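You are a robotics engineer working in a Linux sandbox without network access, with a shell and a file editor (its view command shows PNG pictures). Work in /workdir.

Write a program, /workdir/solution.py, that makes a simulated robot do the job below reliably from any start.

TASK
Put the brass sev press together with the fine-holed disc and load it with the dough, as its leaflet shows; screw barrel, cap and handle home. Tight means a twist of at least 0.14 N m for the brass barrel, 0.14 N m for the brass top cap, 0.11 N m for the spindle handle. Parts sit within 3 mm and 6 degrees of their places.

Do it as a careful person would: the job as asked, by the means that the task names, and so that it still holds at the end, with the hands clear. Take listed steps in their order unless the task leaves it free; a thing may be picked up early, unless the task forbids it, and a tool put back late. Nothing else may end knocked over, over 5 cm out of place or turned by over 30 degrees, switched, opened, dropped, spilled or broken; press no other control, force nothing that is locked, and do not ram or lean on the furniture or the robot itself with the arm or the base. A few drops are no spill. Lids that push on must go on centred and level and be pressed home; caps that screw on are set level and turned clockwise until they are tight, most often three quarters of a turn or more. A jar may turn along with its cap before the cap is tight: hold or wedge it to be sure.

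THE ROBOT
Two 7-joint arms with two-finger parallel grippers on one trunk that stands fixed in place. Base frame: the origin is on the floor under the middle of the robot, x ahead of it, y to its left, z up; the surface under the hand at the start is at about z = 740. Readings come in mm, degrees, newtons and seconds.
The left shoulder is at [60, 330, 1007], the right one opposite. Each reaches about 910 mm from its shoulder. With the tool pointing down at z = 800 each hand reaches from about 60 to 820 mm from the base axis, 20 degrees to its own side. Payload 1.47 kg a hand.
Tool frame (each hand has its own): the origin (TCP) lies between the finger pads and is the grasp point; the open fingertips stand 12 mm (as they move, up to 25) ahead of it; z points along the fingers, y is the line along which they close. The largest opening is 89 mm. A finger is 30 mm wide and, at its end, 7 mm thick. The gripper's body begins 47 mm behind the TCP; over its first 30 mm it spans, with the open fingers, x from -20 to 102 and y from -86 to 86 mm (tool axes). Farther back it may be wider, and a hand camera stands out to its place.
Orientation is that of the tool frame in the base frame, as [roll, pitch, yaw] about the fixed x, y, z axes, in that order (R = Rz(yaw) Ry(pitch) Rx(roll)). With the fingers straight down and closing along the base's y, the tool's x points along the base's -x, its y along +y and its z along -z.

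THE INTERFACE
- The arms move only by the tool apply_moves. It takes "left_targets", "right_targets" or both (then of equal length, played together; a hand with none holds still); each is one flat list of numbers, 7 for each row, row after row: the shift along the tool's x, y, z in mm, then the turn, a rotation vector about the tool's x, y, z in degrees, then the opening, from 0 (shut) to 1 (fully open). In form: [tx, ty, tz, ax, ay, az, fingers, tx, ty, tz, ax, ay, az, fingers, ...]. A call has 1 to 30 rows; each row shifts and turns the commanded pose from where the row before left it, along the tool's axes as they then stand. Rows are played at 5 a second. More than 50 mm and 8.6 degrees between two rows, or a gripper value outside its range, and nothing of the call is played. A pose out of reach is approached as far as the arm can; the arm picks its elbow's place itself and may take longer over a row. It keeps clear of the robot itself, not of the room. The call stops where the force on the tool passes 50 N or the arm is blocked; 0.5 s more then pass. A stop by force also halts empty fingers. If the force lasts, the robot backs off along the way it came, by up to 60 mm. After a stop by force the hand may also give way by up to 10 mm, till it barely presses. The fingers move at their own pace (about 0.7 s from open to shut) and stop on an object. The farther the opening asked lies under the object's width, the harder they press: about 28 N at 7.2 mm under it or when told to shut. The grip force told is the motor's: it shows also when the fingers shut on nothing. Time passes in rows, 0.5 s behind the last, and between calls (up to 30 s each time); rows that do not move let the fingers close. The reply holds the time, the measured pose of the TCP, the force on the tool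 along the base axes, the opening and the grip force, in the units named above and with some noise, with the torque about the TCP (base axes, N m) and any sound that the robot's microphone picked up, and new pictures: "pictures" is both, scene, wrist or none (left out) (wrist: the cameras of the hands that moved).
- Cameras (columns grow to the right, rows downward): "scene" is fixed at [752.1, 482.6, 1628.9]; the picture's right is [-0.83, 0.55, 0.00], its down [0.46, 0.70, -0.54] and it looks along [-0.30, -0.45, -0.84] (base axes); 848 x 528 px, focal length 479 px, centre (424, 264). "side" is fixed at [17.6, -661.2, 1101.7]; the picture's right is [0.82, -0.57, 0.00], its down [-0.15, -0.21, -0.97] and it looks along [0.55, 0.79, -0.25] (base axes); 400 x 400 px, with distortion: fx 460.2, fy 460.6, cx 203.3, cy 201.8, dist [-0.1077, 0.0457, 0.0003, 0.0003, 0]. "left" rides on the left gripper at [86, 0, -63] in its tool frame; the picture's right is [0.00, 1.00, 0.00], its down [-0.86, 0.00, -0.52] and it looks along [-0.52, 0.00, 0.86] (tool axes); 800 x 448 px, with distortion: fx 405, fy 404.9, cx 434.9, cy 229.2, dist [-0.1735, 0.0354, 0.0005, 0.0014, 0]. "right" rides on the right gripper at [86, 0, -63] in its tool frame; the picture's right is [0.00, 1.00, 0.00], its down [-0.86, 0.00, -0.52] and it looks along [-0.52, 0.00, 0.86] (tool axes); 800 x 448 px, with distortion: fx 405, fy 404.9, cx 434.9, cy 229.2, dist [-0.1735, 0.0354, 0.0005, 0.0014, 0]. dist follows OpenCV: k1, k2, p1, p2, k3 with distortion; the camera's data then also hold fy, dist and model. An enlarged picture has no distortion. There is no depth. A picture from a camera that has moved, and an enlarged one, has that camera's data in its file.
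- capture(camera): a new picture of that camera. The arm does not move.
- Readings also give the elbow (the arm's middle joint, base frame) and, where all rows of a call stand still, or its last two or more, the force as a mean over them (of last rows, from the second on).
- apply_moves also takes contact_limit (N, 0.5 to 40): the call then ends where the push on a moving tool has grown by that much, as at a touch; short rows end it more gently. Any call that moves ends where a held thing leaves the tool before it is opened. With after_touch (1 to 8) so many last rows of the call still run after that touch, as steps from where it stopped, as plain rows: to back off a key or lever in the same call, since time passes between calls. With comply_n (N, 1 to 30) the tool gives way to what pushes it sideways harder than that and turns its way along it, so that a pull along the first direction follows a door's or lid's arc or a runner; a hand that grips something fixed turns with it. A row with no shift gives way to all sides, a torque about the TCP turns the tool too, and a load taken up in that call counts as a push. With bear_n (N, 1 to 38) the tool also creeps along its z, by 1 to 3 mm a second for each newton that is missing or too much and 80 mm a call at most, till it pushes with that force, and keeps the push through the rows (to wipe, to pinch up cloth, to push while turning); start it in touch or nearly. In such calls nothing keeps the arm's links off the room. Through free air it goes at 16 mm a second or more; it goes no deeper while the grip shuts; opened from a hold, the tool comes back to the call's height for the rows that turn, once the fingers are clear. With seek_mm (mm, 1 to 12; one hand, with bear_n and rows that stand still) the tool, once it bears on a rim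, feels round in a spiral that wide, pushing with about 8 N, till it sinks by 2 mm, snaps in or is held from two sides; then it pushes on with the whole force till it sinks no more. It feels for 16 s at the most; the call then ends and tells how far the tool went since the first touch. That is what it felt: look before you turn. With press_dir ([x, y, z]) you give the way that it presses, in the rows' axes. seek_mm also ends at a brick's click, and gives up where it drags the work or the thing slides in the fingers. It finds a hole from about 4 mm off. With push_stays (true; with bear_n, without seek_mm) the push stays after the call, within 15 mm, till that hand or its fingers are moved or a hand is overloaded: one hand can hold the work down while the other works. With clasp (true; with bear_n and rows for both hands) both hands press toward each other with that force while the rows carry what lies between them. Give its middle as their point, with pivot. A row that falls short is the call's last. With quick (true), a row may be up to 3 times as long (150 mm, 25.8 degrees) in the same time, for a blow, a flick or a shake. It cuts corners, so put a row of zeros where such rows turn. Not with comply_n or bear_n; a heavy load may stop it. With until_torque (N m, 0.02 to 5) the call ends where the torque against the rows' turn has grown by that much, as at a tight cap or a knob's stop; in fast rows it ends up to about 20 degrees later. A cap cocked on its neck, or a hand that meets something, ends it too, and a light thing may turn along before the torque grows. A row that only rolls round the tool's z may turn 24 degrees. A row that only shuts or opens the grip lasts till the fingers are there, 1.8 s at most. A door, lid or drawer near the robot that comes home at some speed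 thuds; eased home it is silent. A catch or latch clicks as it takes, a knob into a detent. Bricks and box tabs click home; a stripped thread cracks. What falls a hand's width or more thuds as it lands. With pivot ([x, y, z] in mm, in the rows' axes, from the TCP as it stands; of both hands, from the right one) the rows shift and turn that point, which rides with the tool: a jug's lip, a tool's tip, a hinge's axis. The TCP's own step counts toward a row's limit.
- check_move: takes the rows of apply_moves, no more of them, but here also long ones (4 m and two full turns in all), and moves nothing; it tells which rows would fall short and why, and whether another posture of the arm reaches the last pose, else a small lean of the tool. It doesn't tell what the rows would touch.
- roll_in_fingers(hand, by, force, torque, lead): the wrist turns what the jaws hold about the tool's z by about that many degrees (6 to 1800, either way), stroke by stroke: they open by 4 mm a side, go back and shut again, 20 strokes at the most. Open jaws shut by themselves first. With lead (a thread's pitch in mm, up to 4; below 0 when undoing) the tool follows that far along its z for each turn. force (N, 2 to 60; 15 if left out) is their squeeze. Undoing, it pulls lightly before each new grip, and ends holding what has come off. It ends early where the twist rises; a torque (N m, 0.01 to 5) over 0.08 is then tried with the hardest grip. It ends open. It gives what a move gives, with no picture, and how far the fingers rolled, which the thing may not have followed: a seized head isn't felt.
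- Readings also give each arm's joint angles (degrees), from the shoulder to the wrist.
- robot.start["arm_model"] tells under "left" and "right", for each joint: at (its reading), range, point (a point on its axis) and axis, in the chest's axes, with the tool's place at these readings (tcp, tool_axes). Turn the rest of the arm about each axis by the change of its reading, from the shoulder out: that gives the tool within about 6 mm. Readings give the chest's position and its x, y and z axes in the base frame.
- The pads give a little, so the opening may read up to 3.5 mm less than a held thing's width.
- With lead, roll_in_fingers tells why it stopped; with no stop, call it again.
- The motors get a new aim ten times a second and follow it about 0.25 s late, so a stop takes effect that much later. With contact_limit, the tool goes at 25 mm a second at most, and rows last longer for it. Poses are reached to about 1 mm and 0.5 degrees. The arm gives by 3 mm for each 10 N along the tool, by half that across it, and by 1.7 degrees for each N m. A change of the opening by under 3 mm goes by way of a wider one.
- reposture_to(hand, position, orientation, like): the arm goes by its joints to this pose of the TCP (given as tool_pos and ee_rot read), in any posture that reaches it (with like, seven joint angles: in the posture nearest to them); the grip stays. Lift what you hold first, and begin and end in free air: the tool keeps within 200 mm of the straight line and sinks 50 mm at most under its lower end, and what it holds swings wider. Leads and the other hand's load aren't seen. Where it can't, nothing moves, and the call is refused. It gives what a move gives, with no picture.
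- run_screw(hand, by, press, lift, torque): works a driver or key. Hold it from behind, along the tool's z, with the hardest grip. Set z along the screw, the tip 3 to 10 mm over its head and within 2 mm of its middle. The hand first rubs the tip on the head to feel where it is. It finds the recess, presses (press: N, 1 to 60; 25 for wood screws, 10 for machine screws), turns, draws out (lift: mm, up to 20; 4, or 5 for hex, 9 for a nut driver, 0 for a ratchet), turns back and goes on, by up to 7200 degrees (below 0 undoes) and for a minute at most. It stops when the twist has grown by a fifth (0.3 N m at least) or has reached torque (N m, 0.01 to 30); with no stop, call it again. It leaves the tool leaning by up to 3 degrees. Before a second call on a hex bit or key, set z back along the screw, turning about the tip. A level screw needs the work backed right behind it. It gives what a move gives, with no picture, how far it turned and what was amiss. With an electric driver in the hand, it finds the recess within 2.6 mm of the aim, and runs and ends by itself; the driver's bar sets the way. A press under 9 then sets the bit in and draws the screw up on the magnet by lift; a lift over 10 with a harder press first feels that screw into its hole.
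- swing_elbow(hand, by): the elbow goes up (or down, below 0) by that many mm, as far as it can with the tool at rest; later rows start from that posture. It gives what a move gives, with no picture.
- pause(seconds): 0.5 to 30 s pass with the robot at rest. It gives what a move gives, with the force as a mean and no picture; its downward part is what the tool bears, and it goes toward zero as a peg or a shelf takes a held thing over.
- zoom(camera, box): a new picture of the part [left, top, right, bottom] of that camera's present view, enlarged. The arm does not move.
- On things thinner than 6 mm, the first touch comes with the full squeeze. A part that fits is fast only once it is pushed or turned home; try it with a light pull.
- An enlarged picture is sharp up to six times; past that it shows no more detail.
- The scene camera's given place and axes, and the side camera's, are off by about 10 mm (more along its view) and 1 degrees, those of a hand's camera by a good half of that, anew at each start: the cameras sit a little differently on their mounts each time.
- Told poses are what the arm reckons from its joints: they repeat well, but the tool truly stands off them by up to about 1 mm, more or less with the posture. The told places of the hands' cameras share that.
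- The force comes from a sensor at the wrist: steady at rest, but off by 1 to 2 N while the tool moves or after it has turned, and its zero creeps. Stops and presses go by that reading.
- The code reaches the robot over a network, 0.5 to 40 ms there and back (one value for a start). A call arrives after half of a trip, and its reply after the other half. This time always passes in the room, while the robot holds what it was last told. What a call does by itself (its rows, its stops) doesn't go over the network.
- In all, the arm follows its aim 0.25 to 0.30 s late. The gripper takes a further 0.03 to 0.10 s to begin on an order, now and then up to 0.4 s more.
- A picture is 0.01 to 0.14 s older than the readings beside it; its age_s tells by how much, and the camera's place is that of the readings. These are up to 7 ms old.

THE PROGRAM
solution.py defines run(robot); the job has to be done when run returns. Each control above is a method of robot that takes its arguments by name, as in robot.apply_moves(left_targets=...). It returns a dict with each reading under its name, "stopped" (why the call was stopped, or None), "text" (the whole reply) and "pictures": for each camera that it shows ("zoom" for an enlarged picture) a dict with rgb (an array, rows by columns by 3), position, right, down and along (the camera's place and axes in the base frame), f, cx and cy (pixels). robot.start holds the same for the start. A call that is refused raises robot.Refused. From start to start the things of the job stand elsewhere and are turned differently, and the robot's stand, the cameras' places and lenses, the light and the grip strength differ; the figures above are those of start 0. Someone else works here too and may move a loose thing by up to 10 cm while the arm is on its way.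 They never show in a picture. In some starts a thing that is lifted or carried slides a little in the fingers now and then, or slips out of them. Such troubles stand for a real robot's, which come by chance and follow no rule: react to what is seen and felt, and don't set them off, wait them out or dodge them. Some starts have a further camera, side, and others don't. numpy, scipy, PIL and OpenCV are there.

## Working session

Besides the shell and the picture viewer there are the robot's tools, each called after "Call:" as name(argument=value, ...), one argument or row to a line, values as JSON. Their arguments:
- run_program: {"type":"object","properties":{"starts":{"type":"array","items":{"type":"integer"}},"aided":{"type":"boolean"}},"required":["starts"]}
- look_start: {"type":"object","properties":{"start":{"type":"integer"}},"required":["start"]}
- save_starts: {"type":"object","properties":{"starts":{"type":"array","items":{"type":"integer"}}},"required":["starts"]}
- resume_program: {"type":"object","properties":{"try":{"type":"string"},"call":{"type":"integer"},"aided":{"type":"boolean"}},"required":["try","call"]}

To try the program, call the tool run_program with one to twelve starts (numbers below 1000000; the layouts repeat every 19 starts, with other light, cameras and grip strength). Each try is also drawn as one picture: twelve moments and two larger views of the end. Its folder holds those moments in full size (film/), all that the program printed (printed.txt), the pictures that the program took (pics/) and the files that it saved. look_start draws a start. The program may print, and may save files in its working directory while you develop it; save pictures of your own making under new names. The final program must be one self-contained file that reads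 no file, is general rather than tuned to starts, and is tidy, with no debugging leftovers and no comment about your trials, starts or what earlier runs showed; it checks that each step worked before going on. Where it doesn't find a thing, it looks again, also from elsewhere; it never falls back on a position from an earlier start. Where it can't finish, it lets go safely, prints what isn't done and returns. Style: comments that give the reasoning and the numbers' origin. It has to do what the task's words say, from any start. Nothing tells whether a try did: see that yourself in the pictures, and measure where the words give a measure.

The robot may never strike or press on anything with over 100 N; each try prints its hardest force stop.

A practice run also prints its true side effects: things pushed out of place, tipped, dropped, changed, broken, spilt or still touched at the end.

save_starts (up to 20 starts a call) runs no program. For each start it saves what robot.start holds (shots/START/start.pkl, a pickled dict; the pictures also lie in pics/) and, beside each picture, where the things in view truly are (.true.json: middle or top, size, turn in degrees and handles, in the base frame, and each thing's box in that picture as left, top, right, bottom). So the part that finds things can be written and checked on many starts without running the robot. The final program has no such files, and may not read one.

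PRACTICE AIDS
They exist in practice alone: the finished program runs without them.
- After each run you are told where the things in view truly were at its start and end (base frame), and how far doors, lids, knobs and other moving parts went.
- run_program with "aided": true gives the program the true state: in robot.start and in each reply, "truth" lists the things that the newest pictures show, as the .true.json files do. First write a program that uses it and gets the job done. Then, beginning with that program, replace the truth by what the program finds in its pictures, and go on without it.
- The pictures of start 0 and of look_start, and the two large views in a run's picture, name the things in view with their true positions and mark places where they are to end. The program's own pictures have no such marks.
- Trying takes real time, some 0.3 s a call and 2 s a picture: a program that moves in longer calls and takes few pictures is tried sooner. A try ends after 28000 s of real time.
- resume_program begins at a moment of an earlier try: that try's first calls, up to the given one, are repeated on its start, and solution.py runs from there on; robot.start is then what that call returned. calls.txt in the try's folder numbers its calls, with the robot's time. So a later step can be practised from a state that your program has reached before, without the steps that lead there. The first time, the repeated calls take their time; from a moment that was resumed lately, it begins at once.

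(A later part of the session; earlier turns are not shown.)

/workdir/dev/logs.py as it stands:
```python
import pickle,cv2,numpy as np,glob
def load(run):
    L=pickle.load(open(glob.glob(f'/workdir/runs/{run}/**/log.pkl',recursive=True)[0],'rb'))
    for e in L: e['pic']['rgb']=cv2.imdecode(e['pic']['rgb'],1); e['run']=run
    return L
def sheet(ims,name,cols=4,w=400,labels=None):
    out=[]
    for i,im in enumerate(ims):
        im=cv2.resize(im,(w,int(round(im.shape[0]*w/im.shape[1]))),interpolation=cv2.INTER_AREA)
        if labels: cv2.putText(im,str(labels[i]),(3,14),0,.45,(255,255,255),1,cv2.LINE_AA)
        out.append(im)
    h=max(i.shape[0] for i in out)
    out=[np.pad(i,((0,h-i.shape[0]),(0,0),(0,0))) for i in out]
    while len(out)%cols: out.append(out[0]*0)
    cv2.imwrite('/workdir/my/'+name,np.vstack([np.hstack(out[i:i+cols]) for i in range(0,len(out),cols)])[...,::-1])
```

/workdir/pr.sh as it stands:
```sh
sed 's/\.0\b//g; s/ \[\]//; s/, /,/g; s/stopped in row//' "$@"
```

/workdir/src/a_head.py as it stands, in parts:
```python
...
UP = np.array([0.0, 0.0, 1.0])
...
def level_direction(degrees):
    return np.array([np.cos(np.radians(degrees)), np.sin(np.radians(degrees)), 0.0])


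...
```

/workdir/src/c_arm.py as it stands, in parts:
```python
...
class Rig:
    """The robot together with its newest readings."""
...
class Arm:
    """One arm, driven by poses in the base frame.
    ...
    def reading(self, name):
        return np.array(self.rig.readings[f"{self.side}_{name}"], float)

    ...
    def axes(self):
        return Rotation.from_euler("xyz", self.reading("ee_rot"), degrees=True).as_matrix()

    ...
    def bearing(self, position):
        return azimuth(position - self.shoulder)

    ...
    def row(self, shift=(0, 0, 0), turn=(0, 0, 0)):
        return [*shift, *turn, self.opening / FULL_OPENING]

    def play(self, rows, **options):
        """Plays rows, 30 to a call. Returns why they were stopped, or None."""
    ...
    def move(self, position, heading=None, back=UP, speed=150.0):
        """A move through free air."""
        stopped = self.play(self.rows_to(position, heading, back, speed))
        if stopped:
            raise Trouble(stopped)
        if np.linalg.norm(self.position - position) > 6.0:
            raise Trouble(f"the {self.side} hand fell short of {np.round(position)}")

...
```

Call:
run_program(
  starts=[3,12,16,24,28,33,36,40],
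  aided=true,
)

```text
start 3: the program ran to its end; ended at 593 s after 463 calls; force stops 0; side effects: none; picture: runs/016_start3/film.png
truly, at the start (base frame, mm): brass foot ring middle [477.0, 9.0, 775.0], turned 178.0 degrees; fine-holed disc middle [431.0, 287.0, 763.0], turned -90.0 degrees; gram dough roll middle [323.0, -267.0, 780.0], turned 33.0 degrees; brass piston middle [237.0, -73.0, 761.0], turned -93.0 degrees; brass barrel middle [361.0, -52.0, 797.0], turned -42.0 degrees; brass top cap middle [268.0, 101.0, 763.0], turned -168.0 degrees; spindle handle middle [485.0, -223.0, 802.0], turned -90.0 degrees; slotted disc middle [387.0, 196.0, 763.0], turned -90.0 degrees; blue board middle [413.0, 36.0, 760.0], turned -90.0 degrees; star disc middle [341.0, 286.0, 763.0], turned -90.0 degrees; saffron napkin middle [483.0, -462.0, 760.0], its own corners [[573.0, -387.0, 741.0], [464.0, -417.0, 741.0], [414.0, -450.0, 741.0], [534.0, -529.0, 744.0]], 23% lying open
truly, at the end (base frame, mm): brass foot ring middle [479.0, 10.0, 775.0], turned 168.0 degrees; fine-holed disc middle [478.0, 10.0, 773.0], turned -103.0 degrees; gram dough roll middle [479.0, 10.0, 804.0], turned 14.0 degrees; brass piston middle [478.0, 9.0, 847.0], turned -111.0 degrees; brass barrel middle [479.0, 10.0, 822.0], turned -52.0 degrees; brass top cap middle [479.0, 10.0, 871.0], turned 178.0 degrees; spindle handle middle [479.0, 10.0, 914.0], turned -93.0 degrees; star disc middle [341.0, 286.0, 763.0], turned -90.0 degrees; slotted disc middle [387.0, 196.0, 763.0], turned -90.0 degrees; saffron napkin middle [483.0, -462.0, 760.0], its own corners [[573.0, -387.0, 741.0], [464.0, -417.0, 741.0], [414.0, -450.0, 741.0], [534.0, -529.0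, 744.0]], 23% lying open; blue board middle [414.0, 36.0, 760.0], turned -90.0 degrees; sev press leaflet middle [758.0, 200.0, 873.0], turned -76.0 degrees
, 0.51] 0
  above [-0.2, 0.3, -0.51] 1
  crept [0.4, 0.0, -0.1]
set [478.1, 6.4, 977.8]
stop spindle 2121.3 [478.4, 7.6, 968.2] and): the torque grew by  -0.05
  twist 0.17 0.17 [-2.4, 0.4, 13.0] [478.8, 7.0, 967.1] ('spindle', [479.0, 10.0, 914.0], -93.0, 0) ('ring', [479.0, 10.0, 775.0], 168.0, 0)
after ('spindle', [479.0, 10.0, 914.0], -93.0, 0) ('ring', [479.0, 10.0, 775.0], 168.0, 0) 585.5
                                                                                                                                                                                                                                                                                                                                                                                                                                                                                                                                                                                                                                                                                                                                                                                                                                                                                                                                                                                                                                                                                                                                                                                                                                                                                                                                                                                                                                                                                                                                                                                                                                                                                                                                                                                                                                                                                                                    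                                                                                                                                                                                                                                                                .

start 12: the program ran to its end; ended at 620 s after 482 calls; force stops 0; side effects: none; picture: runs/016_start12/film.png
truly, at the start (base frame, mm): brass foot ring middle [510.0, 162.0, 775.0], turned 13.0 degrees; fine-holed disc middle [529.0, 407.0, 763.0], turned -89.0 degrees; gram dough roll middle [388.0, 81.0, 780.0], turned 143.0 degrees; brass piston middle [416.0, 188.0, 762.0], turned -34.0 degrees; brass barrel middle [609.0, 334.0, 797.0], turned 67.0 degrees; brass top cap middle [517.0, -21.0, 763.0], turned -10.0 degrees; spindle handle middle [586.0, -102.0, 802.0], turned -89.0 degrees; slotted disc middle [485.0, 317.0, 763.0], turned -89.0 degrees; star disc middle [439.0, 406.0, 763.0], turned -89.0 degrees; blue board middle [512.0, 157.0, 760.0], turned -89.0 degrees; saffron napkin middle [583.0, -362.0, 760.0], its own corners [[673.0, -287.0, 741.0], [564.0, -317.0, 741.0], [514.0, -350.0, 741.0], [634.0, -429.0, 744.0]], 23% lying open
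truly, at the end (base frame, mm): brass foot ring middle [516.0, 131.0, 775.0], turned 14.0 degrees; fine-holed disc middle [515.0, 131.0, 773.0], turned -88.0 degrees; gram dough roll middle [515.0, 132.0, 804.0], turned 141.0 degrees; brass piston middle [515.0, 132.0, 847.0], turned -38.0 degrees; brass barrel middle [516.0, 131.0, 822.0], turned 69.0 degrees; brass top cap middle [516.0, 131.0, 871.0], turned -10.0 degrees; spindle handle middle [516.0, 131.0, 914.0], turned -87.0 degrees; star disc middle [440.0, 406.0, 763.0], turned -89.0 degrees; slotted disc middle [486.0, 317.0, 763.0], turned -89.0 degrees; saffron napkin middle [583.0, -362.0, 760.0], its own corners [[673.0, -287.0, 741.0], [564.0, -317.0, 741.0], [514.0, -350.0, 741.0], [634.0, -429.0, 744.0]], 23% lying open; blue board middle [513.0, 157.0, 760.0], turned -89.0 degrees
] 0
  above [-0.2, 0.8, 0.69] 0
  crept [0.0, -0.1, 0.2]
set [514.8, 128.7, 976.8]
stop spindle 2042.3 [514.7, 130.8, 968.3] and): the torque grew by  -0.06
  twist 0.08 0.14 [0.2, 1.4, 11.7] [514.8, 130.8, 965.9] ('spindle', [516.0, 131.0, 914.0], -87.0, 0) ('ring', [516.0, 131.0, 775.0], 14.0, 0)
after ('spindle', [516.0, 131.0, 914.0], -87.0, 0) ('ring', [516.0, 131.0, 775.0], 14.0, 0) 613.2
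                                                                                                                                                                                                                                                                                                                                                                                                                                                                                                                                                                                                                                                                                                                                                                                                                                                                                                                                                                                                                                                                                                                                                                                                                                                                                                                                                                                                                                                                                                                                                                                                                                                                                                                                                                                                                                                                                                                                                                                                                                                                                                                                                                                    .

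start 16: the program ran to its end; ended at 348 s after 275 calls; force stops 0; side effects: none; picture: runs/016_start16/film.png
truly, at the start (base frame, mm): brass foot ring middle [597.0, 48.0, 775.0], turned -135.0 degrees; fine-holed disc middle [585.0, 323.0, 763.0], turned -91.0 degrees; gram dough roll middle [400.0, -149.0, 780.0], turned 165.0 degrees; brass piston middle [602.0, -110.0, 762.0], turned 123.0 degrees; brass barrel middle [616.0, 184.0, 797.0], turned -34.0 degrees; brass top cap middle [385.0, 0.0, 761.0], turned 98.0 degrees; spindle handle middle [630.0, -187.0, 802.0], turned -91.0 degrees; slotted disc middle [539.0, 234.0, 763.0], turned -91.0 degrees; star disc middle [495.0, 324.0, 763.0], turned -91.0 degrees; blue board middle [563.0, 74.0, 760.0], turned -91.0 degrees; saffron napkin middle [633.0, -412.0, 760.0], its own corners [[723.0, -337.0, 741.0], [614.0, -367.0, 741.0], [564.0, -400.0, 741.0], [684.0, -479.0, 744.0]], 23% lying open
truly, at the end (base frame, mm): brass foot ring middle [595.0, 43.0, 775.0], turned -137.0 degrees; fine-holed disc middle [595.0, 43.0, 773.0], turned -91.0 degrees; gram dough roll middle [596.0, 44.0, 804.0], turned 160.0 degrees; brass piston middle [594.0, 43.0, 847.0], turned 115.0 degrees; brass barrel middle [595.0, 43.0, 822.0], turned -32.0 degrees; brass top cap middle [595.0, 43.0, 874.0], turned -142.0 degrees; spindle handle middle [630.0, -187.0, 802.0], turned -91.0 degrees; blue board middle [563.0, 73.0, 760.0], turned -91.0 degrees; slotted disc middle [539.0, 234.0, 763.0], turned -91.0 degrees; star disc middle [495.0, 324.0, 763.0], turned -91.0 degrees; sev press leaflet middle [907.0, 265.0, 873.0], turned -91.0 degrees
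.24] 274.4
  lifted [-0.41, 0.08, 0.34] 0
  above [-0.1, 0.5, 0.36] 0
  crept [-0.4, -0.8, -0.3]
in False [593.8, 42.9, 896.2]
after ('piston', [593.0, 43.0, 847.0], 116.0, 0) ('ring', [594.0, 43.0, 775.0], -136.0, 0) 299.3
grip cap 21.1 24.6 [0.02, -0.2, 0.01] 313.2
  lifted [-1.33, -0.02, -0.74] 18
  above [0.3, 0.9, -2.82] 1
  crept [-0.1, 0.5, -0.02]
set [593.9, 42.3, 908.1]
TROUBLE no lift
                                                                                                                                                                                                                                                                                                                                                                                                                                                                                                                                                                                                                                                                                                                                                                                                                                                                                                                                                                                                                                                                                                                                                                                                                                                                                                                                                                                                                                                                                                                                                                                                                                                                                                                                                                                                                                                                                                                                                                                                                                                                                  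                                                                                                  .

start 24: the program ran to its end; ended at 585 s after 477 calls; force stops 0; side effects: none; picture: runs/016_start24/film.png
truly, at the start (base frame, mm): brass foot ring middle [552.0, 27.0, 775.0], turned -5.0 degrees; fine-holed disc middle [535.0, 250.0, 763.0], turned -90.0 degrees; gram dough roll middle [646.0, 57.0, 780.0], turned 113.0 degrees; brass piston middle [653.0, -134.0, 762.0], turned 50.0 degrees; brass barrel middle [418.0, 96.0, 797.0], turned -77.0 degrees; brass top cap middle [473.0, -155.0, 763.0], turned -33.0 degrees; spindle handle middle [585.0, -260.0, 802.0], turned -90.0 degrees; slotted disc middle [490.0, 160.0, 763.0], turned -90.0 degrees; star disc middle [445.0, 250.0, 763.0], turned -90.0 degrees; blue board middle [515.0, 0.0, 760.0], turned -90.0 degrees; sev press leaflet middle [832.0, 190.0, 873.0], turned -85.0 degrees
truly, at the end (base frame, mm): brass foot ring middle [553.0, 27.0, 775.0], turned -15.0 degrees; fine-holed disc middle [553.0, 27.0, 773.0], turned -99.0 degrees; gram dough roll middle [554.0, 27.0, 804.0], turned 108.0 degrees; brass piston middle [553.0, 27.0, 847.0], turned 54.0 degrees; brass barrel middle [553.0, 27.0, 822.0], turned -87.0 degrees; brass top cap middle [553.0, 27.0, 871.0], turned -30.0 degrees; spindle handle middle [553.0, 27.0, 914.0], turned -95.0 degrees; star disc middle [445.0, 250.0, 763.0], turned -90.0 degrees; slotted disc middle [490.0, 160.0, 763.0], turned -90.0 degrees; saffron napkin middle [583.0, -512.0, 760.0], its own corners [[673.0, -437.0, 741.0], [564.0, -467.0, 741.0], [514.0, -500.0, 741.0], [634.0, -579.0, 744.0]], 23% lying open
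0.49] 0
  above [-0.8, 0.6, 0.99] 0
  crept [0.3, -0.1, -0.4]
set [551.9, 23.4, 977.0]
stop spindle 2063.2 [552.5, 25.1, 969.0] and): the torque grew by  0.01
  twist 0.18 0.19 [-1.5, 0.9, 13.0] [553.1, 25.4, 965.9] ('spindle', [553.0, 27.0, 914.0], -95.0, 0) ('ring', [553.0, 27.0, 775.0], -15.0, 0)
after ('spindle', [553.0, 27.0, 914.0], -95.0, 0) ('ring', [553.0, 27.0, 775.0], -15.0, 0) 581.7
                                                                                                                                                                                                                                                                                                                                                                                                                                                                                                                                                                                                                                                                                                                                                                                                                                                                                                                                                                                                                                                                                                                                                                                                                                                                                                                                                                                                                                                                                                                                                                                                                                                                                                                                                                                                                                                                                                                                                                                                                                                                                  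                                                                                                  .

start 28: the program ran to its end; ended at 619 s after 466 calls; force stops 0; side effects: none; picture: runs/016_start28/film.png
truly, at the start (base frame, mm): brass foot ring middle [536.0, -29.0, 775.0], turned 165.0 degrees; fine-holed disc middle [523.0, 240.0, 763.0], turned -90.0 degrees; gram dough roll middle [528.0, -263.0, 780.0], turned -72.0 degrees; brass piston middle [375.0, -56.0, 762.0], turned 6.0 degrees; brass barrel middle [608.0, 250.0, 797.0], turned 30.0 degrees; brass top cap middle [669.0, -71.0, 763.0], turned 178.0 degrees; spindle handle middle [574.0, -269.0, 802.0], turned -90.0 degrees; slotted disc middle [478.0, 150.0, 763.0], turned -90.0 degrees; star disc middle [433.0, 240.0, 763.0], turned -90.0 degrees; saffron napkin middle [583.0, -512.0, 760.0], its own corners [[673.0, -437.0, 741.0], [564.0, -467.0, 741.0], [514.0, -500.0, 741.0], [634.0, -579.0, 744.0]], 23% lying open; blue board middle [503.0, -10.0, 760.0], turned -90.0 degrees
truly, at the end (base frame, mm): brass foot ring middle [529.0, -28.0, 775.0], turned 160.0 degrees; fine-holed disc middle [529.0, -27.0, 773.0], turned -94.0 degrees; gram dough roll middle [528.0, -29.0, 804.0], turned -77.0 degrees; brass piston middle [528.0, -27.0, 847.0], turned -2.0 degrees; brass barrel middle [529.0, -28.0, 822.0], turned 29.0 degrees; brass top cap middle [529.0, -28.0, 871.0], turned 176.0 degrees; spindle handle middle [529.0, -28.0, 914.0], turned -91.0 degrees; star disc middle [433.0, 240.0, 763.0], turned -90.0 degrees; slotted disc middle [478.0, 150.0, 763.0], turned -90.0 degrees; saffron napkin middle [583.0, -512.0, 760.0], its own corners [[673.0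, -437.0, 741.0], [564.0, -467.0, 741.0], [514.0, -500.0, 741.0], [634.0, -579.0, 744.0]], 23% lying open
above [-0.2, -0.6, 0.19] 0
  crept [0.1, -0.3, -0.1]
set [530.1, -33.2, 977.9]
stop spindle 1981.0 [530.3, -30.1, 968.1] and): the torque grew by  -0.06
  twist 0.13 0.14 [-1.5, -1.8, 13.1] [529.9, -29.8, 965.9] ('spindle', [529.0, -28.0, 914.0], -91.0, 0) ('ring', [529.0, -28.0, 775.0], 160.0, 0)
after ('spindle', [529.0, -28.0, 914.0], -91.0, 0) ('ring', [529.0, -28.0, 775.0], 160.0, 0) 611.0
                                                                                                                                                                                                                                                                                                                                                                                                                                                                                                                                                                                                                                                                                                                                                                                                                                                                                                                                                                                                                                                                                                                                                                                                                                                                                                                                                                                                                                                                                                                                                                                                                                                                                                                                                                                                                                                                                                                                                                        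                                                                                                                                                                                                            .

start 33: the program ran to its end; ended at 614 s after 478 calls; force stops 0; side effects: none; picture: runs/016_start33/film.png
truly, at the start (base frame, mm): brass foot ring middle [465.0, 11.0, 775.0], turned -76.0 degrees; fine-holed disc middle [423.0, 250.0, 763.0], turned -90.0 degrees; gram dough roll middle [574.0, -94.0, 780.0], turned -76.0 degrees; brass piston middle [284.0, -260.0, 762.0], turned 100.0 degrees; brass barrel middle [471.0, 124.0, 797.0], turned -16.0 degrees; brass top cap middle [329.0, 36.0, 763.0], turned -19.0 degrees; spindle handle middle [478.0, -260.0, 802.0], turned -90.0 degrees; slotted disc middle [379.0, 159.0, 763.0], turned -90.0 degrees; star disc middle [333.0, 249.0, 763.0], turned -90.0 degrees; blue board middle [405.0, -1.0, 760.0], turned -90.0 degrees; saffron napkin middle [483.0, -512.0, 760.0], its own corners [[573.0, -437.0, 741.0], [464.0, -467.0, 741.0], [414.0, -500.0, 741.0], [534.0, -579.0, 744.0]], 23% lying open
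truly, at the end (base frame, mm): brass foot ring middle [422.0, -10.0, 775.0], turned -85.0 degrees; fine-holed disc middle [422.0, -10.0, 773.0], turned -98.0 degrees; gram dough roll middle [422.0, -12.0, 804.0], turned -92.0 degrees; brass piston middle [422.0, -10.0, 847.0], turned 84.0 degrees; brass barrel middle [422.0, -10.0, 822.0], turned -25.0 degrees; brass top cap middle [422.0, -10.0, 871.0], turned -27.0 degrees; spindle handle middle [422.0, -10.0, 914.0], turned -88.0 degrees; star disc middle [333.0, 249.0, 763.0], turned -90.0 degrees; slotted disc middle [379.0, 159.0, 763.0], turned -90.0 degrees; saffron napkin middle [483.0, -512.0, 760.0], its own corners [[573.0, -437.0, 741.0], [464.0, -467.0, 741.0], [414.0, -500.0, 741.0], [534.0, -579.0, 744.0]], 23% lying open; blue board middle [406.0, -1.0, 760.0], turned -90.0 degrees
 above [-0.2, -0.9, 0.29] 0
  crept [0.6, -0.1, 0.2]
set [420.8, -14.6, 978.0]
stop spindle 2150.4 [421.8, -13.1, 968.8] and): the torque grew by  -0.03
  twist 0.16 0.18 [-1.8, -0.3, 12.8] [422.3, -13.1, 966.4] ('spindle', [422.0, -10.0, 914.0], -88.0, 0) ('ring', [422.0, -10.0, 775.0], -85.0, 0)
after ('spindle', [422.0, -10.0, 914.0], -88.0, 0) ('ring', [422.0, -10.0, 775.0], -85.0, 0) 605.7
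                                                                                                                                                                                                                                                                                                                                                                                                                                                                                                                                                                                                                                                                                                                                                                                                                                                                                                                                                                                                                                                                                                                                                                                                                                                                                                                                                                                                                                                                                                                                                                                                                                                                                                                                                                                                                                                                                                                                                                                                                                                                                                                                                                                    .

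start 36: the program ran to its end; ended at 317 s after 277 calls; force stops 0; side effects: none; picture: runs/016_start36/film.png
truly, at the start (base frame, mm): brass foot ring middle [458.0, 177.0, 775.0], turned -56.0 degrees; fine-holed disc middle [434.0, 409.0, 763.0], turned -90.0 degrees; gram dough roll middle [310.0, 296.0, 780.0], turned -51.0 degrees; brass piston middle [258.0, 82.0, 762.0], turned -137.0 degrees; brass barrel middle [553.0, 134.0, 797.0], turned 24.0 degrees; brass top cap middle [380.0, -172.0, 760.0], turned 73.0 degrees; spindle handle middle [484.0, -100.0, 802.0], turned -90.0 degrees; slotted disc middle [389.0, 319.0, 763.0], turned -90.0 degrees; star disc middle [344.0, 409.0, 763.0], turned -90.0 degrees; blue board middle [414.0, 159.0, 760.0], turned -90.0 degrees
truly, at the end (base frame, mm): brass foot ring middle [456.0, 176.0, 775.0], turned -61.0 degrees; fine-holed disc middle [455.0, 176.0, 773.0], turned -97.0 degrees; gram dough roll middle [455.0, 176.0, 804.0], turned -52.0 degrees; brass piston middle [457.0, 176.0, 847.0], turned -133.0 degrees; brass barrel middle [456.0, 176.0, 822.0], turned 25.0 degrees; brass top cap middle [456.0, 176.0, 874.0], turned -157.0 degrees; spindle handle middle [484.0, -100.0, 802.0], turned -90.0 degrees; blue board middle [414.0, 159.0, 760.0], turned -90.0 degrees; slotted disc middle [389.0, 319.0, 763.0], turned -90.0 degrees; star disc middle [344.0, 409.0, 763.0], turned -90.0 degrees; sev press leaflet middle [809.0, 228.0, 873.0], turned -79.0 degrees
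.06] 242.5
  lifted [0.51, -0.09, -0.96] 0
  above [0.5, -0.5, 1.16] 0
  crept [0.0, -0.1, 0.1]
in False [456.1, 175.7, 896.4]
after ('piston', [457.0, 176.0, 847.0], -133.0, 0) ('ring', [456.0, 176.0, 775.0], -61.0, 0) 264.2
grip cap 21.2 27.9 [-0.2, -0.01, 0.26] 280.3
  lifted [-0.4, 0.21, -0.34] 15
  above [0.2, -0.5, 0.78] 0
  crept [-0.8, 0.2, 0.1]
set [455.7, 176.4, 905.2]
TROUBLE no lift
                                                                                                                                                                                                                                                                                                                                                                                                                                                                                                                                                                                                                                                                                                                                                                                                                                                                                                                                                                                                                                                                                                                                                                                                                                                                                                                                                                                                                                                                                                                                                                                                                                                                                                                                                                                                                                                                                                                                                                                                                                                                                  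                                                                                                  .

start 40: the program ran to its end; ended at 597 s after 467 calls; force stops 0; side effects: none; picture: runs/016_start40/film.png
truly, at the start (base frame, mm): brass foot ring middle [509.0, -27.0, 775.0], turned 174.0 degrees; fine-holed disc middle [485.0, 250.0, 763.0], turned -90.0 degrees; gram dough roll middle [405.0, -233.0, 780.0], turned 55.0 degrees; brass piston middle [614.0, -197.0, 762.0], turned 127.0 degrees; brass barrel middle [600.0, 101.0, 797.0], turned -116.0 degrees; brass top cap middle [331.0, 48.0, 763.0], turned -123.0 degrees; spindle handle middle [535.0, -260.0, 802.0], turned -90.0 degrees; slotted disc middle [440.0, 160.0, 763.0], turned -90.0 degrees; blue board middle [465.0, 0.0, 760.0], turned -90.0 degrees; star disc middle [395.0, 250.0, 763.0], turned -90.0 degrees; saffron napkin middle [533.0, -512.0, 760.0], its own corners [[623.0, -437.0, 741.0], [514.0, -467.0, 741.0], [464.0, -500.0, 741.0], [584.0, -579.0, 744.0]], 23% lying open
truly, at the end (base frame, mm): brass foot ring middle [513.0, -27.0, 775.0], turned 175.0 degrees; fine-holed disc middle [513.0, -27.0, 773.0], turned -88.0 degrees; gram dough roll middle [513.0, -28.0, 804.0], turned 62.0 degrees; brass piston middle [512.0, -27.0, 847.0], turned 124.0 degrees; brass barrel middle [513.0, -27.0, 822.0], turned -114.0 degrees; brass top cap middle [513.0, -27.0, 871.0], turned -127.0 degrees; spindle handle middle [513.0, -27.0, 914.0], turned -91.0 degrees; star disc middle [395.0, 250.0, 763.0], turned -90.0 degrees; slotted disc middle [440.0, 160.0, 763.0], turned -90.0 degrees; saffron napkin middle [533.0, -512.0, 760.0], its own corners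 [[623.0, -437.0, 741.0], [514.0, -467.0, 741.0], [464.0, -500.0, 741.0], [584.0, -579.0, 744.0]], 23% lying open; blue board middle [466.0, 0.0, 760.0], turned -90.0 degrees
above [0.1, -0.3, -0.01] 0
  crept [-0.6, -0.2, -0.3]
set [511.2, -30.6, 978.2]
stop spindle 2118.0 [511.5, -28.6, 968.2] and): the torque grew by  -0.03
  twist 0.21 0.22 [-1.3, 0.3, 13.6] [512.4, -28.6, 966.0] ('spindle', [513.0, -27.0, 914.0], -91.0, 0) ('ring', [513.0, -27.0, 775.0], 175.0, 0)
after ('spindle', [513.0, -27.0, 914.0], -91.0, 0) ('ring', [513.0, -27.0, 775.0], 175.0, 0) 593.9
                                                                                                                                                                                                                                                                                                                                                                                                                                                                                                                                                                                                                                                                                                                                                                                                                                                                                                                                                                                                                                                                                                                                                                                                                                                                                                                                                                                                                                                                                                                                                                                                                                                                                                                                                                                                                                                                                                   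                                                                                                                                                                                                                                                                                 .
```

```bash
cd /workdir; for d in runs/016_*; do echo == $d; sh pr.sh $d/printed.txt | grep -v '^   \|^survey\|^touch\|lifted\|^grip\|^set\|^in F' | cut -c1-150; done
```

```text
== runs/016_start12
MOVED 38.6 brass foot ring [510,162,775] [520,134,775] 0
  above [-0.3,-0.5,0.07] 1
  crept [0.1,0,0.33]
after ('fine',[520,133,773],-90,0) ('ring',[521,134,775],12,0) 96.7
  above [0.5,0.5,1.32] 0
  crept [0.5,-0.3,0.5]
seek [516.2,125.5,885.5]
MOVED 150.1 brass foot ring [521,134,775] [515,128,775] 0
stop barrel 690.7 [513.9,127.9,877.4] nd): the torque grew by t -0.01
  twist 0.25 0.25 [-8.6,2.7,38.7] [514.3,128,876.4] ('barrel',[515,128,822],70,0) ('ring',[515,128,775],15,0)
after ('barrel',[515,128,822],70,0) ('ring',[515,128,775],15,0) 199.9
  above [0.3,0.2,0.59] 0
  crept [-0.1,-1,0.7]
after ('dough',[514,129,804],142,0) ('ring',[515,128,775],15,0) 240.5
STOP  2 (left hand): the held thing left the tool; the commanded pose is now the measured one
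DROP ('piston',[415,188,762],-39,0) [415.1,187.7,856.5] 260.4
  above [-0.1,0,1.46] 0
  crept [-0.3,0.3,0.9]
in True [515.2,127.7,908.9]
after ('piston',[514,129,847],-37,0) ('ring',[515,128,775],15,0) 300.3
  above [-0.4,-1.1,-0.32] 0
  crept [0.3,-0.7,0.1]
stop cap 660.3 [514.2,128.8,899.7] and): the torque grew by  -0.05
  twist 0.17 0.2 [-6.4,-5.6,37.2] [515.1,129.2,898.8] ('cap',[515,129,871],-9,0) ('ring',[515,129,775],15,0)
after ('cap',[515,129,871],-9,0) ('ring',[515,129,775],15,0) 392.2
  above [-0.2,0.8,0.69] 0
  crept [0,-0.1,0.2]
stop spindle 2042.3 [514.7,130.8,968.3] and): the torque grew by  -0.06
  twist 0.08 0.14 [0.2,1.4,11.7] [514.8,130.8,965.9] ('spindle',[516,131,914],-87,0) ('ring',[516,131,775],14,0)
after ('spindle',[516,131,914],-87,0) ('ring',[516,131,775],14,0) 613.2
== runs/016_start16
  above [0.9,0.7,-0.33] 0
  crept [-0.8,0.3,-0.17]
after ('fine',[599,48,773],-89,0) ('ring',[598,48,775],-134,0) 109.8
  above [-0.2,0.3,1.52] 0
  crept [0,-0.6,0.2]
seek [592.8,46.6,884.4]
stop barrel 660.2 [593.9,43.6,878] nd): the torque grew by t 0
  twist 0.13 0.22 [-5.2,3.4,36.7] [594.4,43.1,877.9] ('barrel',[594,43,822],-31,0) ('ring',[594,43,775],-136,0)
after ('barrel',[594,43,822],-31,0) ('ring',[594,43,775],-136,0) 218.5
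  above [1,0.3,0.69] 1
  crept [0.1,-0.1,-0.1]
after ('dough',[596,44,804],160,0) ('ring',[594,43,775],-136,0) 259.3
  above [-0.1,0.5,0.36] 0
  crept [-0.4,-0.8,-0.3]
after ('piston',[593,43,847],116,0) ('ring',[594,43,775],-136,0) 299.3
  above [0.3,0.9,-2.82] 1
  crept [-0.1,0.5,-0.02]
TROUBLE no lift
== runs/016_start24
  above [0.4,-0.1,0.57] 1
  crept [0.2,-0.2,0.13]
after ('fine',[553,27,773],-89,0) ('ring',[552,27,775],-5,0) 99.4
  above [-0.2,0.9,0.92] 1
  crept [0.2,0.3,0.4]
stop barrel 689.5 [549.3,22.1,877.9] nd): the torque grew by t -0.01
  twist 0.24 0.28 [-6.9,0.9,36.9] [548.3,19.5,877.7] ('barrel',[552,24,822],-89,0) ('ring',[552,24,775],-17,0)
after ('barrel',[552,24,822],-89,0) ('ring',[552,24,775],-17,0) 185.5
  above [0.7,-0.6,-0.51] 0
  crept [0.2,0.4,0]
after ('dough',[553,24,804],107,0) ('ring',[552,24,775],-17,0) 225.9
  above [0.2,-0.3,0.36] 0
  crept [0,-1.4,-0.2]
after ('piston',[552,24,847],52,0) ('ring',[552,24,775],-17,0) 269.1
  above [-0.9,0.1,-0.02] 1
  crept [0.5,0.4,0]
stop cap 670.6 [552.3,22.6,899.6] and): the torque grew by  -0.02
  twist 0.19 0.31 [-6.4,-6.7,36.8] [553.7,22.9,899.5] ('cap',[552,24,871],-24,0) ('ring',[552,24,775],-9,0)
after ('cap',[552,24,871],-24,0) ('ring',[552,24,775],-9,0) 363.6
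  above [-0.8,0.6,0.99] 0
  crept [0.3,-0.1,-0.4]
stop spindle 2063.2 [552.5,25.1,969] and): the torque grew by  0.01
  twist 0.18 0.19 [-1.5,0.9,13] [553.1,25.4,965.9] ('spindle',[553,27,914],-95,0) ('ring',[553,27,775],-15,0)
after ('spindle',[553,27,914],-95,0) ('ring',[553,27,775],-15,0) 581.7
== runs/016_start28
  above [-0.8,0.5,0.27] 1
  crept [-0.7,-0.1,-0.07]
after ('fine',[536,-28,773],-89,0) ('ring',[536,-29,775],165,0) 102.8
  above [0,-1.4,-0.18] 1
  crept [-0.2,-0.2,-0.2]
seek [529.4,-31.4,884.9]
stop barrel 655.6 [529.8,-31.1,877.7] nd): the torque grew by t 0.04
  twist 0.17 0.18 [-1.4,2.8,36.5] [530.5,-31.1,875.4] ('barrel',[531,-33,822],35,0) ('ring',[531,-33,775],165,0)
after ('barrel',[531,-33,822],35,0) ('ring',[531,-33,775],165,0) 209
  above [-0.4,0.8,-0.31] 1
  crept [-0.2,0.8,0.7]
after ('dough',[531,-34,804],-72,0) ('ring',[531,-33,775],165,0) 261.9
  above [-0.2,0.1,-0.04] 0
  crept [0.8,0.2,0.3]
after ('piston',[531,-33,847],3,0) ('ring',[531,-33,775],165,0) 306.9
  above [0.2,-0.6,0.18] 1
  crept [-0.3,-0.1,0]
stop cap 667.1 [530.1,-32.8,899.5] and): the torque grew by  -0.02
  twist 0.21 0.23 [-4,-7.8,37.7] [530.2,-32.6,899.4] ('cap',[530,-33,871],-177,0) ('ring',[530,-33,775],167,0)
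after ('cap',[530,-33,871],-177,0) ('ring',[530,-33,775],167,0) 388.4
  above [-0.2,-0.6,0.19] 0
  crept [0.1,-0.3,-0.1]
stop spindle 1981 [530.3,-30.1,968.1] and): the torque grew by  -0.06
  twist 0.13 0.14 [-1.5,-1.8,13.1] [529.9,-29.8,965.9] ('spindle',[529,-28,914],-91,0) ('ring',[529,-28,775],160,0)
after ('spindle',[529,-28,914],-91,0) ('ring',[529,-28,775],160,0) 611
== runs/016_start3
  above [-0.6,-1.8,-0.33] 1
  crept [-0.2,-0.4,-0.77]
after ('fine',[476,9,773],-93,0) ('ring',[477,9,775],178,0) 100.6
  above [-0.9,0,0.82] 0
  crept [-0.2,0.3,-0.5]
stop barrel 677.9 [475.1,8.3,877.8] and): the torque grew by  -0.05
  twist 0.2 0.22 [-8.1,-5.9,39.2] [475.5,8.6,877.7] ('barrel',[476,8,822],-41,0) ('ring',[476,8,775],179,0)
after ('barrel',[476,8,822],-41,0) ('ring',[476,8,775],179,0) 186.7
  above [-0.4,0,-0.01] 0
  crept [0.5,0.3,-1.2]
after ('dough',[476,9,804],25,0) ('ring',[476,8,775],179,0) 220.4
  above [-0.3,-0.4,-0.24] 1
  crept [-0.1,-0.1,-0.3]
after ('piston',[475,8,847],-100,0) ('ring',[476,8,775],179,0) 254.8
  above [0.3,-0.7,0.38] 1
  crept [0.2,0.6,-0.2]
seek [474.8,9.3,904]
stop cap 662.6 [477.2,7.9,898.9] nd): the torque grew by t 0.02
  twist 0.12 0.23 [-6.3,7.5,38.3] [477.9,7.5,898.3] ('cap',[478,7,871],-175,0) ('ring',[478,7,775],176,0)
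after ('cap',[478,7,871],-175,0) ('ring',[478,7,775],176,0) 360.2
  above [-0.2,0.3,-0.51] 1
  crept [0.4,0,-0.1]
stop spindle 2121.3 [478.4,7.6,968.2] and): the torque grew by  -0.05
  twist 0.17 0.17 [-2.4,0.4,13] [478.8,7,967.1] ('spindle',[479,10,914],-93,0) ('ring',[479,10,775],168,0)
after ('spindle',[479,10,914],-93,0) ('ring',[479,10,775],168,0) 585.5
== runs/016_start33
MOVED 38.3 brass foot ring [465,11,775] [417,-15,775] 0
  above [-0.1,0.5,1.67] 4
  crept [-0.6,-0.6,0.03]
after ('fine',[417,-14,773],-88,0) ('ring',[417,-15,775],-75,0) 104
  above [-0.4,0.2,0.72] 0
  crept [-0.2,-0.5,-0.4]
stop barrel 682.3 [417.2,-15.6,877.9] nd): the torque grew by t -0.02
  twist 0.19 0.19 [-3.7,4.5,37.1] [417.4,-16.7,877.9] ('barrel',[418,-15,822],-14,0) ('ring',[418,-15,775],-76,0)
after ('barrel',[418,-15,822],-14,0) ('ring',[418,-15,775],-76,0) 190.7
  above [-0.1,-0.4,0.79] 0
  crept [0.1,0.1,0.2]
after ('dough',[419,-17,804],-83,0) ('ring',[419,-16,775],-76,0) 236
  above [0.2,0.2,1.36] 0
  crept [-0.5,0.3,-0.4]
in True [419.3,-15.5,908.5]
after ('piston',[418,-15,847],92,0) ('ring',[419,-16,775],-76,0) 278.9
  above [0.2,0,0.28] 1
  crept [0.1,0.2,0.2]
stop cap 645.6 [420,-15.8,899.7] nd): the torque grew by t -0.04
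  twist 0.15 0.22 [-8.6,4.4,37.3] [420.2,-15.8,899.7] ('cap',[421,-15,871],-22,0) ('ring',[421,-15,775],-79,0)
after ('cap',[421,-15,871],-22,0) ('ring',[421,-15,775],-79,0) 368.2
  above [-0.2,-0.9,0.29] 0
  crept [0.6,-0.1,0.2]
stop spindle 2150.4 [421.8,-13.1,968.8] and): the torque grew by  -0.03
  twist 0.16 0.18 [-1.8,-0.3,12.8] [422.3,-13.1,966.4] ('spindle',[422,-10,914],-88,0) ('ring',[422,-10,775],-85,0)
after ('spindle',[422,-10,914],-88,0) ('ring',[422,-10,775],-85,0) 605.7
== runs/016_start36
  above [-1.2,-0.3,0.07] 1
  crept [-0.7,0.9,0.83]
after ('fine',[457,177,773],-92,0) ('ring',[458,178,775],-56,0) 97.8
  above [0.4,0.5,-0.28] 1
  crept [0.8,0.2,-0.3]
stop barrel 705 [455.6,176.9,877.1] nd): the torque grew by t 0.02
  twist 0.18 0.24 [-6.9,1.9,39] [457,176.4,876.1] ('barrel',[456,176,822],24,0) ('ring',[456,176,775],-61,0)
after ('barrel',[456,176,822],24,0) ('ring',[456,176,775],-61,0) 183.5
  above [0.2,-0.4,0.89] 0
  crept [0.2,-0.7,0.2]
after ('dough',[456,176,804],-52,0) ('ring',[456,176,775],-61,0) 226.5
  above [0.5,-0.5,1.16] 0
  crept [0,-0.1,0.1]
after ('piston',[457,176,847],-133,0) ('ring',[456,176,775],-61,0) 264.2
  above [0.2,-0.5,0.78] 0
  crept [-0.8,0.2,0.1]
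TROUBLE no lift
== runs/016_start40
  above [-0.2,0.3,-0.23] 1
  crept [0.3,0.3,-0.57]
after ('fine',[509,-27,773],-89,0) ('ring',[509,-27,775],174,0) 102.5
  above [0.2,0.3,0.12] 0
  crept [-0.3,-0.3,-0.4]
seek [509.3,-29,884.6]
stop barrel 653.3 [509.6,-29.9,877.9] nd): the torque grew by t 0
  twist 0.16 0.17 [-0.3,0.1,35.8] [509.8,-30.5,876.2] ('barrel',[510,-32,822],-110,0) ('ring',[510,-32,775],174,0)
after ('barrel',[510,-32,822],-110,0) ('ring',[510,-32,775],174,0) 203.9
  above [0.4,0.4,0.29] 1
  crept [0.4,0.1,-0.1]
after ('dough',[510,-33,804],61,0) ('ring',[510,-32,775],174,0) 248.5
  above [-0.4,0.6,0.56] 0
  crept [-0.2,0.1,-0.1]
after ('piston',[510,-31,847],123,0) ('ring',[510,-32,775],174,0) 286.7
  above [0.2,0.7,0.88] 0
  crept [0.6,-0.8,-0.3]
stop cap 657.8 [510.1,-31.1,899.2] nd): the torque grew by t -0.01
  twist 0.32 0.32 [-7.8,3.4,36.8] [510.1,-32.7,898.6] ('cap',[511,-31,871],-126,0) ('ring',[511,-31,775],176,0)
after ('cap',[511,-31,871],-126,0) ('ring',[511,-31,775],176,0) 378.1
  above [0.1,-0.3,-0.01] 0
  crept [-0.6,-0.2,-0.3]
stop spindle 2118 [511.5,-28.6,968.2] and): the torque grew by  -0.03
  twist 0.21 0.22 [-1.3,0.3,13.6] [512.4,-28.6,966] ('spindle',[513,-27,914],-91,0) ('ring',[513,-27,775],175,0)
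after ('spindle',[513,-27,914],-91,0) ('ring',[513,-27,775],175,0) 593.9
```

```bash
cd /workdir && cat > dev/x1.py <<'EOF'
def run(robot):
    g=Rig(robot)
    a=Arm(g,'left'); p=np.array([540,30,930.])
    f=lambda v:','.join('%.1f'%x for x in v)
    a.move(p+[0,0,12],85); out=[]; cmd=np.zeros(3)
    def step(d,n=1,still=0,**k):
        nonlocal cmd
        cmd=cmd+d; a.play([a.row(a.axes.T@np.array(d)/n)]*n+[a.row()]*still,**k); return f(a.position-p)
    print('arrive',f(a.position-p),[step([0,0,0]) for i in range(3)])
    print('down',step([0,0,-12],4,contact_limit=4),[step([0,0,0]) for i in range(3)])
    print('+y',*[step([0,.3,0],contact_limit=4) for i in range(8)])
    print('-y',*[step([0,-.3,0],contact_limit=4) for i in range(8)])
    print('still',*[step([0,0,0]) for i in range(3)])
    print('+y plain',*[step([0,.3,0]) for i in range(8)])
    print('-y plain',*[step([0,-.3,0]) for i in range(8)])
    print('+x',*[step([.3,0,0]) for i in range(8)])
    print('-x',*[step([-.3,0,0]) for i in range(8)])
    print('still',*[step([0,0,0],still=3) for i in range(4)])
    print(' '*700+'.')
EOF
cat src/a_head.py src/c_arm.py dev/x1.py > solution.py
```

```text
(no output)
```

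Call:
run_program(
  starts=[24],
  aided=true,
)

```text
start 24: the program ran to its end; ended at 57 s after 64 calls; force stops 0; side effects: none; picture: runs/017_start24/film.png
truly, at the start (base frame, mm): brass foot ring middle [552.0, 27.0, 775.0], turned -5.0 degrees; fine-holed disc middle [535.0, 250.0, 763.0], turned -90.0 degrees; gram dough roll middle [646.0, 57.0, 780.0], turned 113.0 degrees; brass piston middle [653.0, -134.0, 762.0], turned 50.0 degrees; brass barrel middle [418.0, 96.0, 797.0], turned -77.0 degrees; brass top cap middle [473.0, -155.0, 763.0], turned -33.0 degrees; spindle handle middle [585.0, -260.0, 802.0], turned -90.0 degrees; slotted disc middle [490.0, 160.0, 763.0], turned -90.0 degrees; star disc middle [445.0, 250.0, 763.0], turned -90.0 degrees; blue board middle [515.0, 0.0, 760.0], turned -90.0 degrees; sev press leaflet middle [832.0, 190.0, 873.0], turned -85.0 degrees
truly, at the end (base frame, mm): brass foot ring middle [552.0, 27.0, 775.0], turned -5.0 degrees; fine-holed disc middle [535.0, 250.0, 763.0], turned -90.0 degrees; gram dough roll middle [646.0, 57.0, 780.0], turned 113.0 degrees; brass piston middle [653.0, -134.0, 762.0], turned 50.0 degrees; brass barrel middle [418.0, 96.0, 797.0], turned -77.0 degrees; brass top cap middle [473.0, -155.0, 763.0], turned -33.0 degrees; spindle handle middle [585.0, -260.0, 802.0], turned -90.0 degrees; blue board middle [515.0, 0.0, 760.0], turned -90.0 degrees; slotted disc middle [490.0, 160.0, 763.0], turned -90.0 degrees; star disc middle [445.0, 250.0, 763.0], turned -90.0 degrees; sev press leaflet middle [832.0, 190.0, 873.0], turned -85.0 degrees
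arrive 0.2,0.1,12.4 ['0.2,0.2,12.5', '0.2,0.1,12.5', '0.2,0.1,12.5']
down 0.4,0.0,-0.1 ['0.5,0.2,0.3', '0.5,0.1,0.3', '0.5,0.2,0.3']
+y 0.5,0.1,0.3 0.5,0.2,0.3 -0.3,0.8,0.0 -0.2,0.8,0.1 0.5,1.8,0.0 0.4,1.7,0.0 0.4,1.7,0.0 -0.3,2.1,0.1
-y -0.2,2.2,0.1 0.5,1.8,0.0 0.5,1.7,0.0 0.5,1.7,0.0 -0.4,0.7,0.0 -0.3,0.8,0.1 0.8,0.2,0.3 0.7,0.3,0.2
still 0.7,0.2,0.2 0.7,0.2,0.2 0.7,0.2,0.2
+y plain 0.7,0.3,0.2 0.7,0.2,0.2 -0.2,0.8,0.0 -0.1,0.8,0.1 0.6,1.8,0.4 0.5,1.7,0.3 0.5,1.7,0.3 -0.4,2.4,0.3
-y plain -0.3,2.5,0.3 0.5,1.7,0.0 0.5,1.7,0.0 0.5,1.7,0.0 -0.5,0.9,0.1 0.4,0.3,0.1 0.4,0.4,0.0 0.4,0.3,0.0
+x 0.4,0.4,0.0 0.4,0.3,0.0 1.5,-0.4,0.3 1.4,-0.3,0.1 2.1,0.5,0.1 2.0,0.4,0.0 2.0,0.4,0.0 2.0,0.4,0.0
-x 2.0,0.4,0.0 2.0,0.4,0.0 2.0,0.4,0.0 2.0,0.4,0.0 1.4,-0.2,-0.2 1.4,-0.1,-0.1 0.7,0.6,0.0 0.8,0.6,0.2
still 0.8,0.5,0.1 0.8,0.6,0.1 0.8,0.6,0.1 0.8,0.5,0.1
                                                                                                                                                                                                                                                                                                                                                                                                                                                                                                                                                                                                                                                                                                                            .
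```

```bash
cd /workdir && cat > dev/x1.py <<'EOF'
def run(robot):
    g=Rig(robot)
    a=Arm(g,'left'); p=np.array([540,30,930.])
    f=lambda v:','.join('%.1f'%x for x in v)
    a.move(p,40); q0=a.reading('joint angles')
    def step(d,n=1,still=0,**k):
        a.play([a.row(a.axes.T@np.array(d)/n)]*n+[a.row()]*still,**k); return f(a.position-p)+' | '+f(a.reading('joint angles')-q0).replace('0.','.')
    for i in range(14): print(step([0,.3,0]))
    print()
    for i in range(10): print(step([0,0,-1]))
EOF
cat src/a_head.py src/c_arm.py dev/x1.py > solution.py
```

```text
(no output)
```

Call:
run_program(
  starts=[24],
  aided=true,
)

```text
start 24: the program ran to its end; ended at 25 s after 26 calls; force stops 0; side effects: none; picture: runs/018_start24/film.png
truly, at the start (base frame, mm): brass foot ring middle [552.0, 27.0, 775.0], turned -5.0 degrees; fine-holed disc middle [535.0, 250.0, 763.0], turned -90.0 degrees; gram dough roll middle [646.0, 57.0, 780.0], turned 113.0 degrees; brass piston middle [653.0, -134.0, 762.0], turned 50.0 degrees; brass barrel middle [418.0, 96.0, 797.0], turned -77.0 degrees; brass top cap middle [473.0, -155.0, 763.0], turned -33.0 degrees; spindle handle middle [585.0, -260.0, 802.0], turned -90.0 degrees; slotted disc middle [490.0, 160.0, 763.0], turned -90.0 degrees; star disc middle [445.0, 250.0, 763.0], turned -90.0 degrees; blue board middle [515.0, 0.0, 760.0], turned -90.0 degrees; sev press leaflet middle [832.0, 190.0, 873.0], turned -85.0 degrees
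truly, at the end (base frame, mm): brass foot ring middle [552.0, 27.0, 775.0], turned -5.0 degrees; fine-holed disc middle [535.0, 250.0, 763.0], turned -90.0 degrees; gram dough roll middle [646.0, 57.0, 780.0], turned 113.0 degrees; brass piston middle [653.0, -134.0, 762.0], turned 50.0 degrees; brass barrel middle [418.0, 96.0, 797.0], turned -77.0 degrees; brass top cap middle [473.0, -155.0, 763.0], turned -33.0 degrees; spindle handle middle [585.0, -260.0, 802.0], turned -90.0 degrees; blue board middle [515.0, 0.0, 760.0], turned -90.0 degrees; slotted disc middle [490.0, 160.0, 763.0], turned -90.0 degrees; star disc middle [445.0, 250.0, 763.0], turned -90.0 degrees; sev press leaflet middle [832.0, 190.0, 873.0], turned -85.0 degrees
0.2,-0.2,-0.3 | -.1,.0,.0,.0,.0,.0,-.1
0.2,-0.2,-0.3 | -.1,.0,.0,.0,.0,.0,-.1
-0.7,0.9,-0.3 | .0,-.2,.0,.3,-.1,-.1,.0
0.2,1.5,0.1 | -.1,-.2,-.1,.3,-.1,-.1,-.2
0.2,1.4,0.0 | -.1,-.2,-.1,.3,-.1,-.1,-.1
0.2,1.4,0.0 | -.1,-.2,-.1,.3,-.1,-.1,-.1
0.2,1.4,0.0 | -.1,-.2,-.1,.3,-.1,-.1,-.1
-0.6,2.1,-0.1 | .0,-.4,-.1,.6,-.2,-.2,-.1
0.0,3.0,-0.3 | -.1,-.3,-.1,.5,-.1,-.2,-.2
-0.1,2.9,-0.4 | -.1,-.3,-.1,.5,-.1,-.2,-.2
-0.1,2.9,-0.4 | -.1,-.3,-.1,.5,-.1,-.2,-.2
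-0.9,3.6,-0.1 | -.1,-.5,-.1,.8,-.2,-.3,-.2
-1.1,3.6,-0.2 | -.1,-.5,-.1,.8,-.2,-.3,-.2
-0.9,3.8,-0.2 | -.1,-.5,-.1,.8,-.2,-.3,-.3

-0.9,3.7,-1.0 | -.1,-.5,-.1,.9,-.2,-.4,-.2
-0.5,3.9,-2.3 | -.1,-.4,-.1,1.0,-.1,-.5,-.3
-0.7,3.9,-3.2 | -.2,-.4,.0,1.1,-.1,-.7,-.3
-0.8,4.0,-3.2 | -.2,-.4,.0,1.1,-.1,-.7,-.3
-1.0,4.0,-4.5 | -.2,-.3,.0,1.2,-.1,-.9,-.3
-0.8,3.8,-5.6 | -.2,-.3,.0,1.3,-.1,-1.0,-.4
-0.9,3.9,-6.8 | -.2,-.2,.1,1.4,.0,-1.2,-.4
-0.8,4.0,-7.7 | -.2,-.2,.1,1.6,.0,-1.3,-.4
-0.9,4.1,-9.0 | -.2,-.1,.1,1.7,.0,-1.5,-.4
-1.1,4.1,-10.0 | -.2,-.1,.1,1.8,.1,-1.7,-.4
```

```bash
cd /workdir && cat > dev/x1.py <<'EOF'
def run(robot):
    g=Rig(robot)
    a=Arm(g,'left'); p0=np.array([540,30,930.]); rng=np.random.default_rng(0)
    a.move(p0,40)
    for name in ('vert','diag','diagstill','dither'):
        out=[]
        for i in range(7):
            p=p0+rng.uniform(-15,15,3); a.move(p); b=a.bearing(p); e=[np.linalg.norm((a.position-p)[:2])]
            for k in range(3):
                err=p-a.position; away=3*UP if name=='vert' else 2*UP+3.5*level_direction(b+45)
                r=lambda v:a.row(a.axes.T@v)
                rows={'diagstill':[r(err+away),a.row(),r(-away/2),r(-away/2)],'dither':[r(err+away),r(-1.6*away),r(away),r(-.6*away),r(.2*away)]}.get(name,[r(err+away),r(-away)])
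                a.play(rows); e.append(np.linalg.norm((a.position-p)[:2]))
            q=a.position; a.play([a.row((0,0,3))]*2,contact_limit=4); e.append(np.linalg.norm((a.position-q)[:2]))
            out.append(e)
        print(name,np.round(np.sqrt(np.mean(np.square(out),0)),2),np.round(np.max(out,0),2))
EOF
cat src/a_head.py src/c_arm.py dev/x1.py > solution.py
```

```text
(no output)
```

Call:
run_program(
  starts=[24],
  aided=true,
)

```text
start 24: the program ran to its end; ended at 155 s after 142 calls; force stops 0; side effects: none; picture: runs/019_start24/film.png
truly, at the start (base frame, mm): brass foot ring middle [552.0, 27.0, 775.0], turned -5.0 degrees; fine-holed disc middle [535.0, 250.0, 763.0], turned -90.0 degrees; gram dough roll middle [646.0, 57.0, 780.0], turned 113.0 degrees; brass piston middle [653.0, -134.0, 762.0], turned 50.0 degrees; brass barrel middle [418.0, 96.0, 797.0], turned -77.0 degrees; brass top cap middle [473.0, -155.0, 763.0], turned -33.0 degrees; spindle handle middle [585.0, -260.0, 802.0], turned -90.0 degrees; slotted disc middle [490.0, 160.0, 763.0], turned -90.0 degrees; star disc middle [445.0, 250.0, 763.0], turned -90.0 degrees; blue board middle [515.0, 0.0, 760.0], turned -90.0 degrees; sev press leaflet middle [832.0, 190.0, 873.0], turned -85.0 degrees
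truly, at the end (base frame, mm): brass foot ring middle [552.0, 27.0, 775.0], turned -5.0 degrees; fine-holed disc middle [535.0, 250.0, 763.0], turned -90.0 degrees; gram dough roll middle [646.0, 57.0, 780.0], turned 113.0 degrees; brass piston middle [653.0, -134.0, 762.0], turned 50.0 degrees; brass barrel middle [418.0, 96.0, 797.0], turned -77.0 degrees; brass top cap middle [473.0, -155.0, 763.0], turned -33.0 degrees; spindle handle middle [585.0, -260.0, 802.0], turned -90.0 degrees; blue board middle [515.0, 0.0, 760.0], turned -90.0 degrees; slotted disc middle [490.0, 160.0, 763.0], turned -90.0 degrees; star disc middle [445.0, 250.0, 763.0], turned -90.0 degrees; sev press leaflet middle [832.0, 190.0, 873.0], turned -85.0 degrees
vert [0.8  0.57 0.61 0.49 0.42] [1.19 0.9  1.14 0.67 0.85]
diag [0.54 0.78 0.61 0.42 0.39] [0.86 1.16 0.86 0.68 0.64]
diagstill [0.55 0.67 0.59 0.54 0.26] [0.86 1.13 0.87 0.99 0.42]
dither [0.4  0.55 0.47 0.68 0.37] [0.57 0.71 0.7  1.09 0.61]
```

```bash
cd /workdir/dev && python - <<'EOF'
from logs import *
L=load('016_start40')
seen=set(); M=[]
for e in L:
    if any(k in e['tag'] for k in('piston','cap','spindle')) and e['tag'] not in seen and not e['tag'].startswith(('tight','lifted')): seen.add(e['tag']); M.append(e)
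sheet([e['pic']['rgb'][:,130:670] for e in M],'s.png',5,340,[e['tag'] for e in M])
EOF
```

```text
(no output)
```

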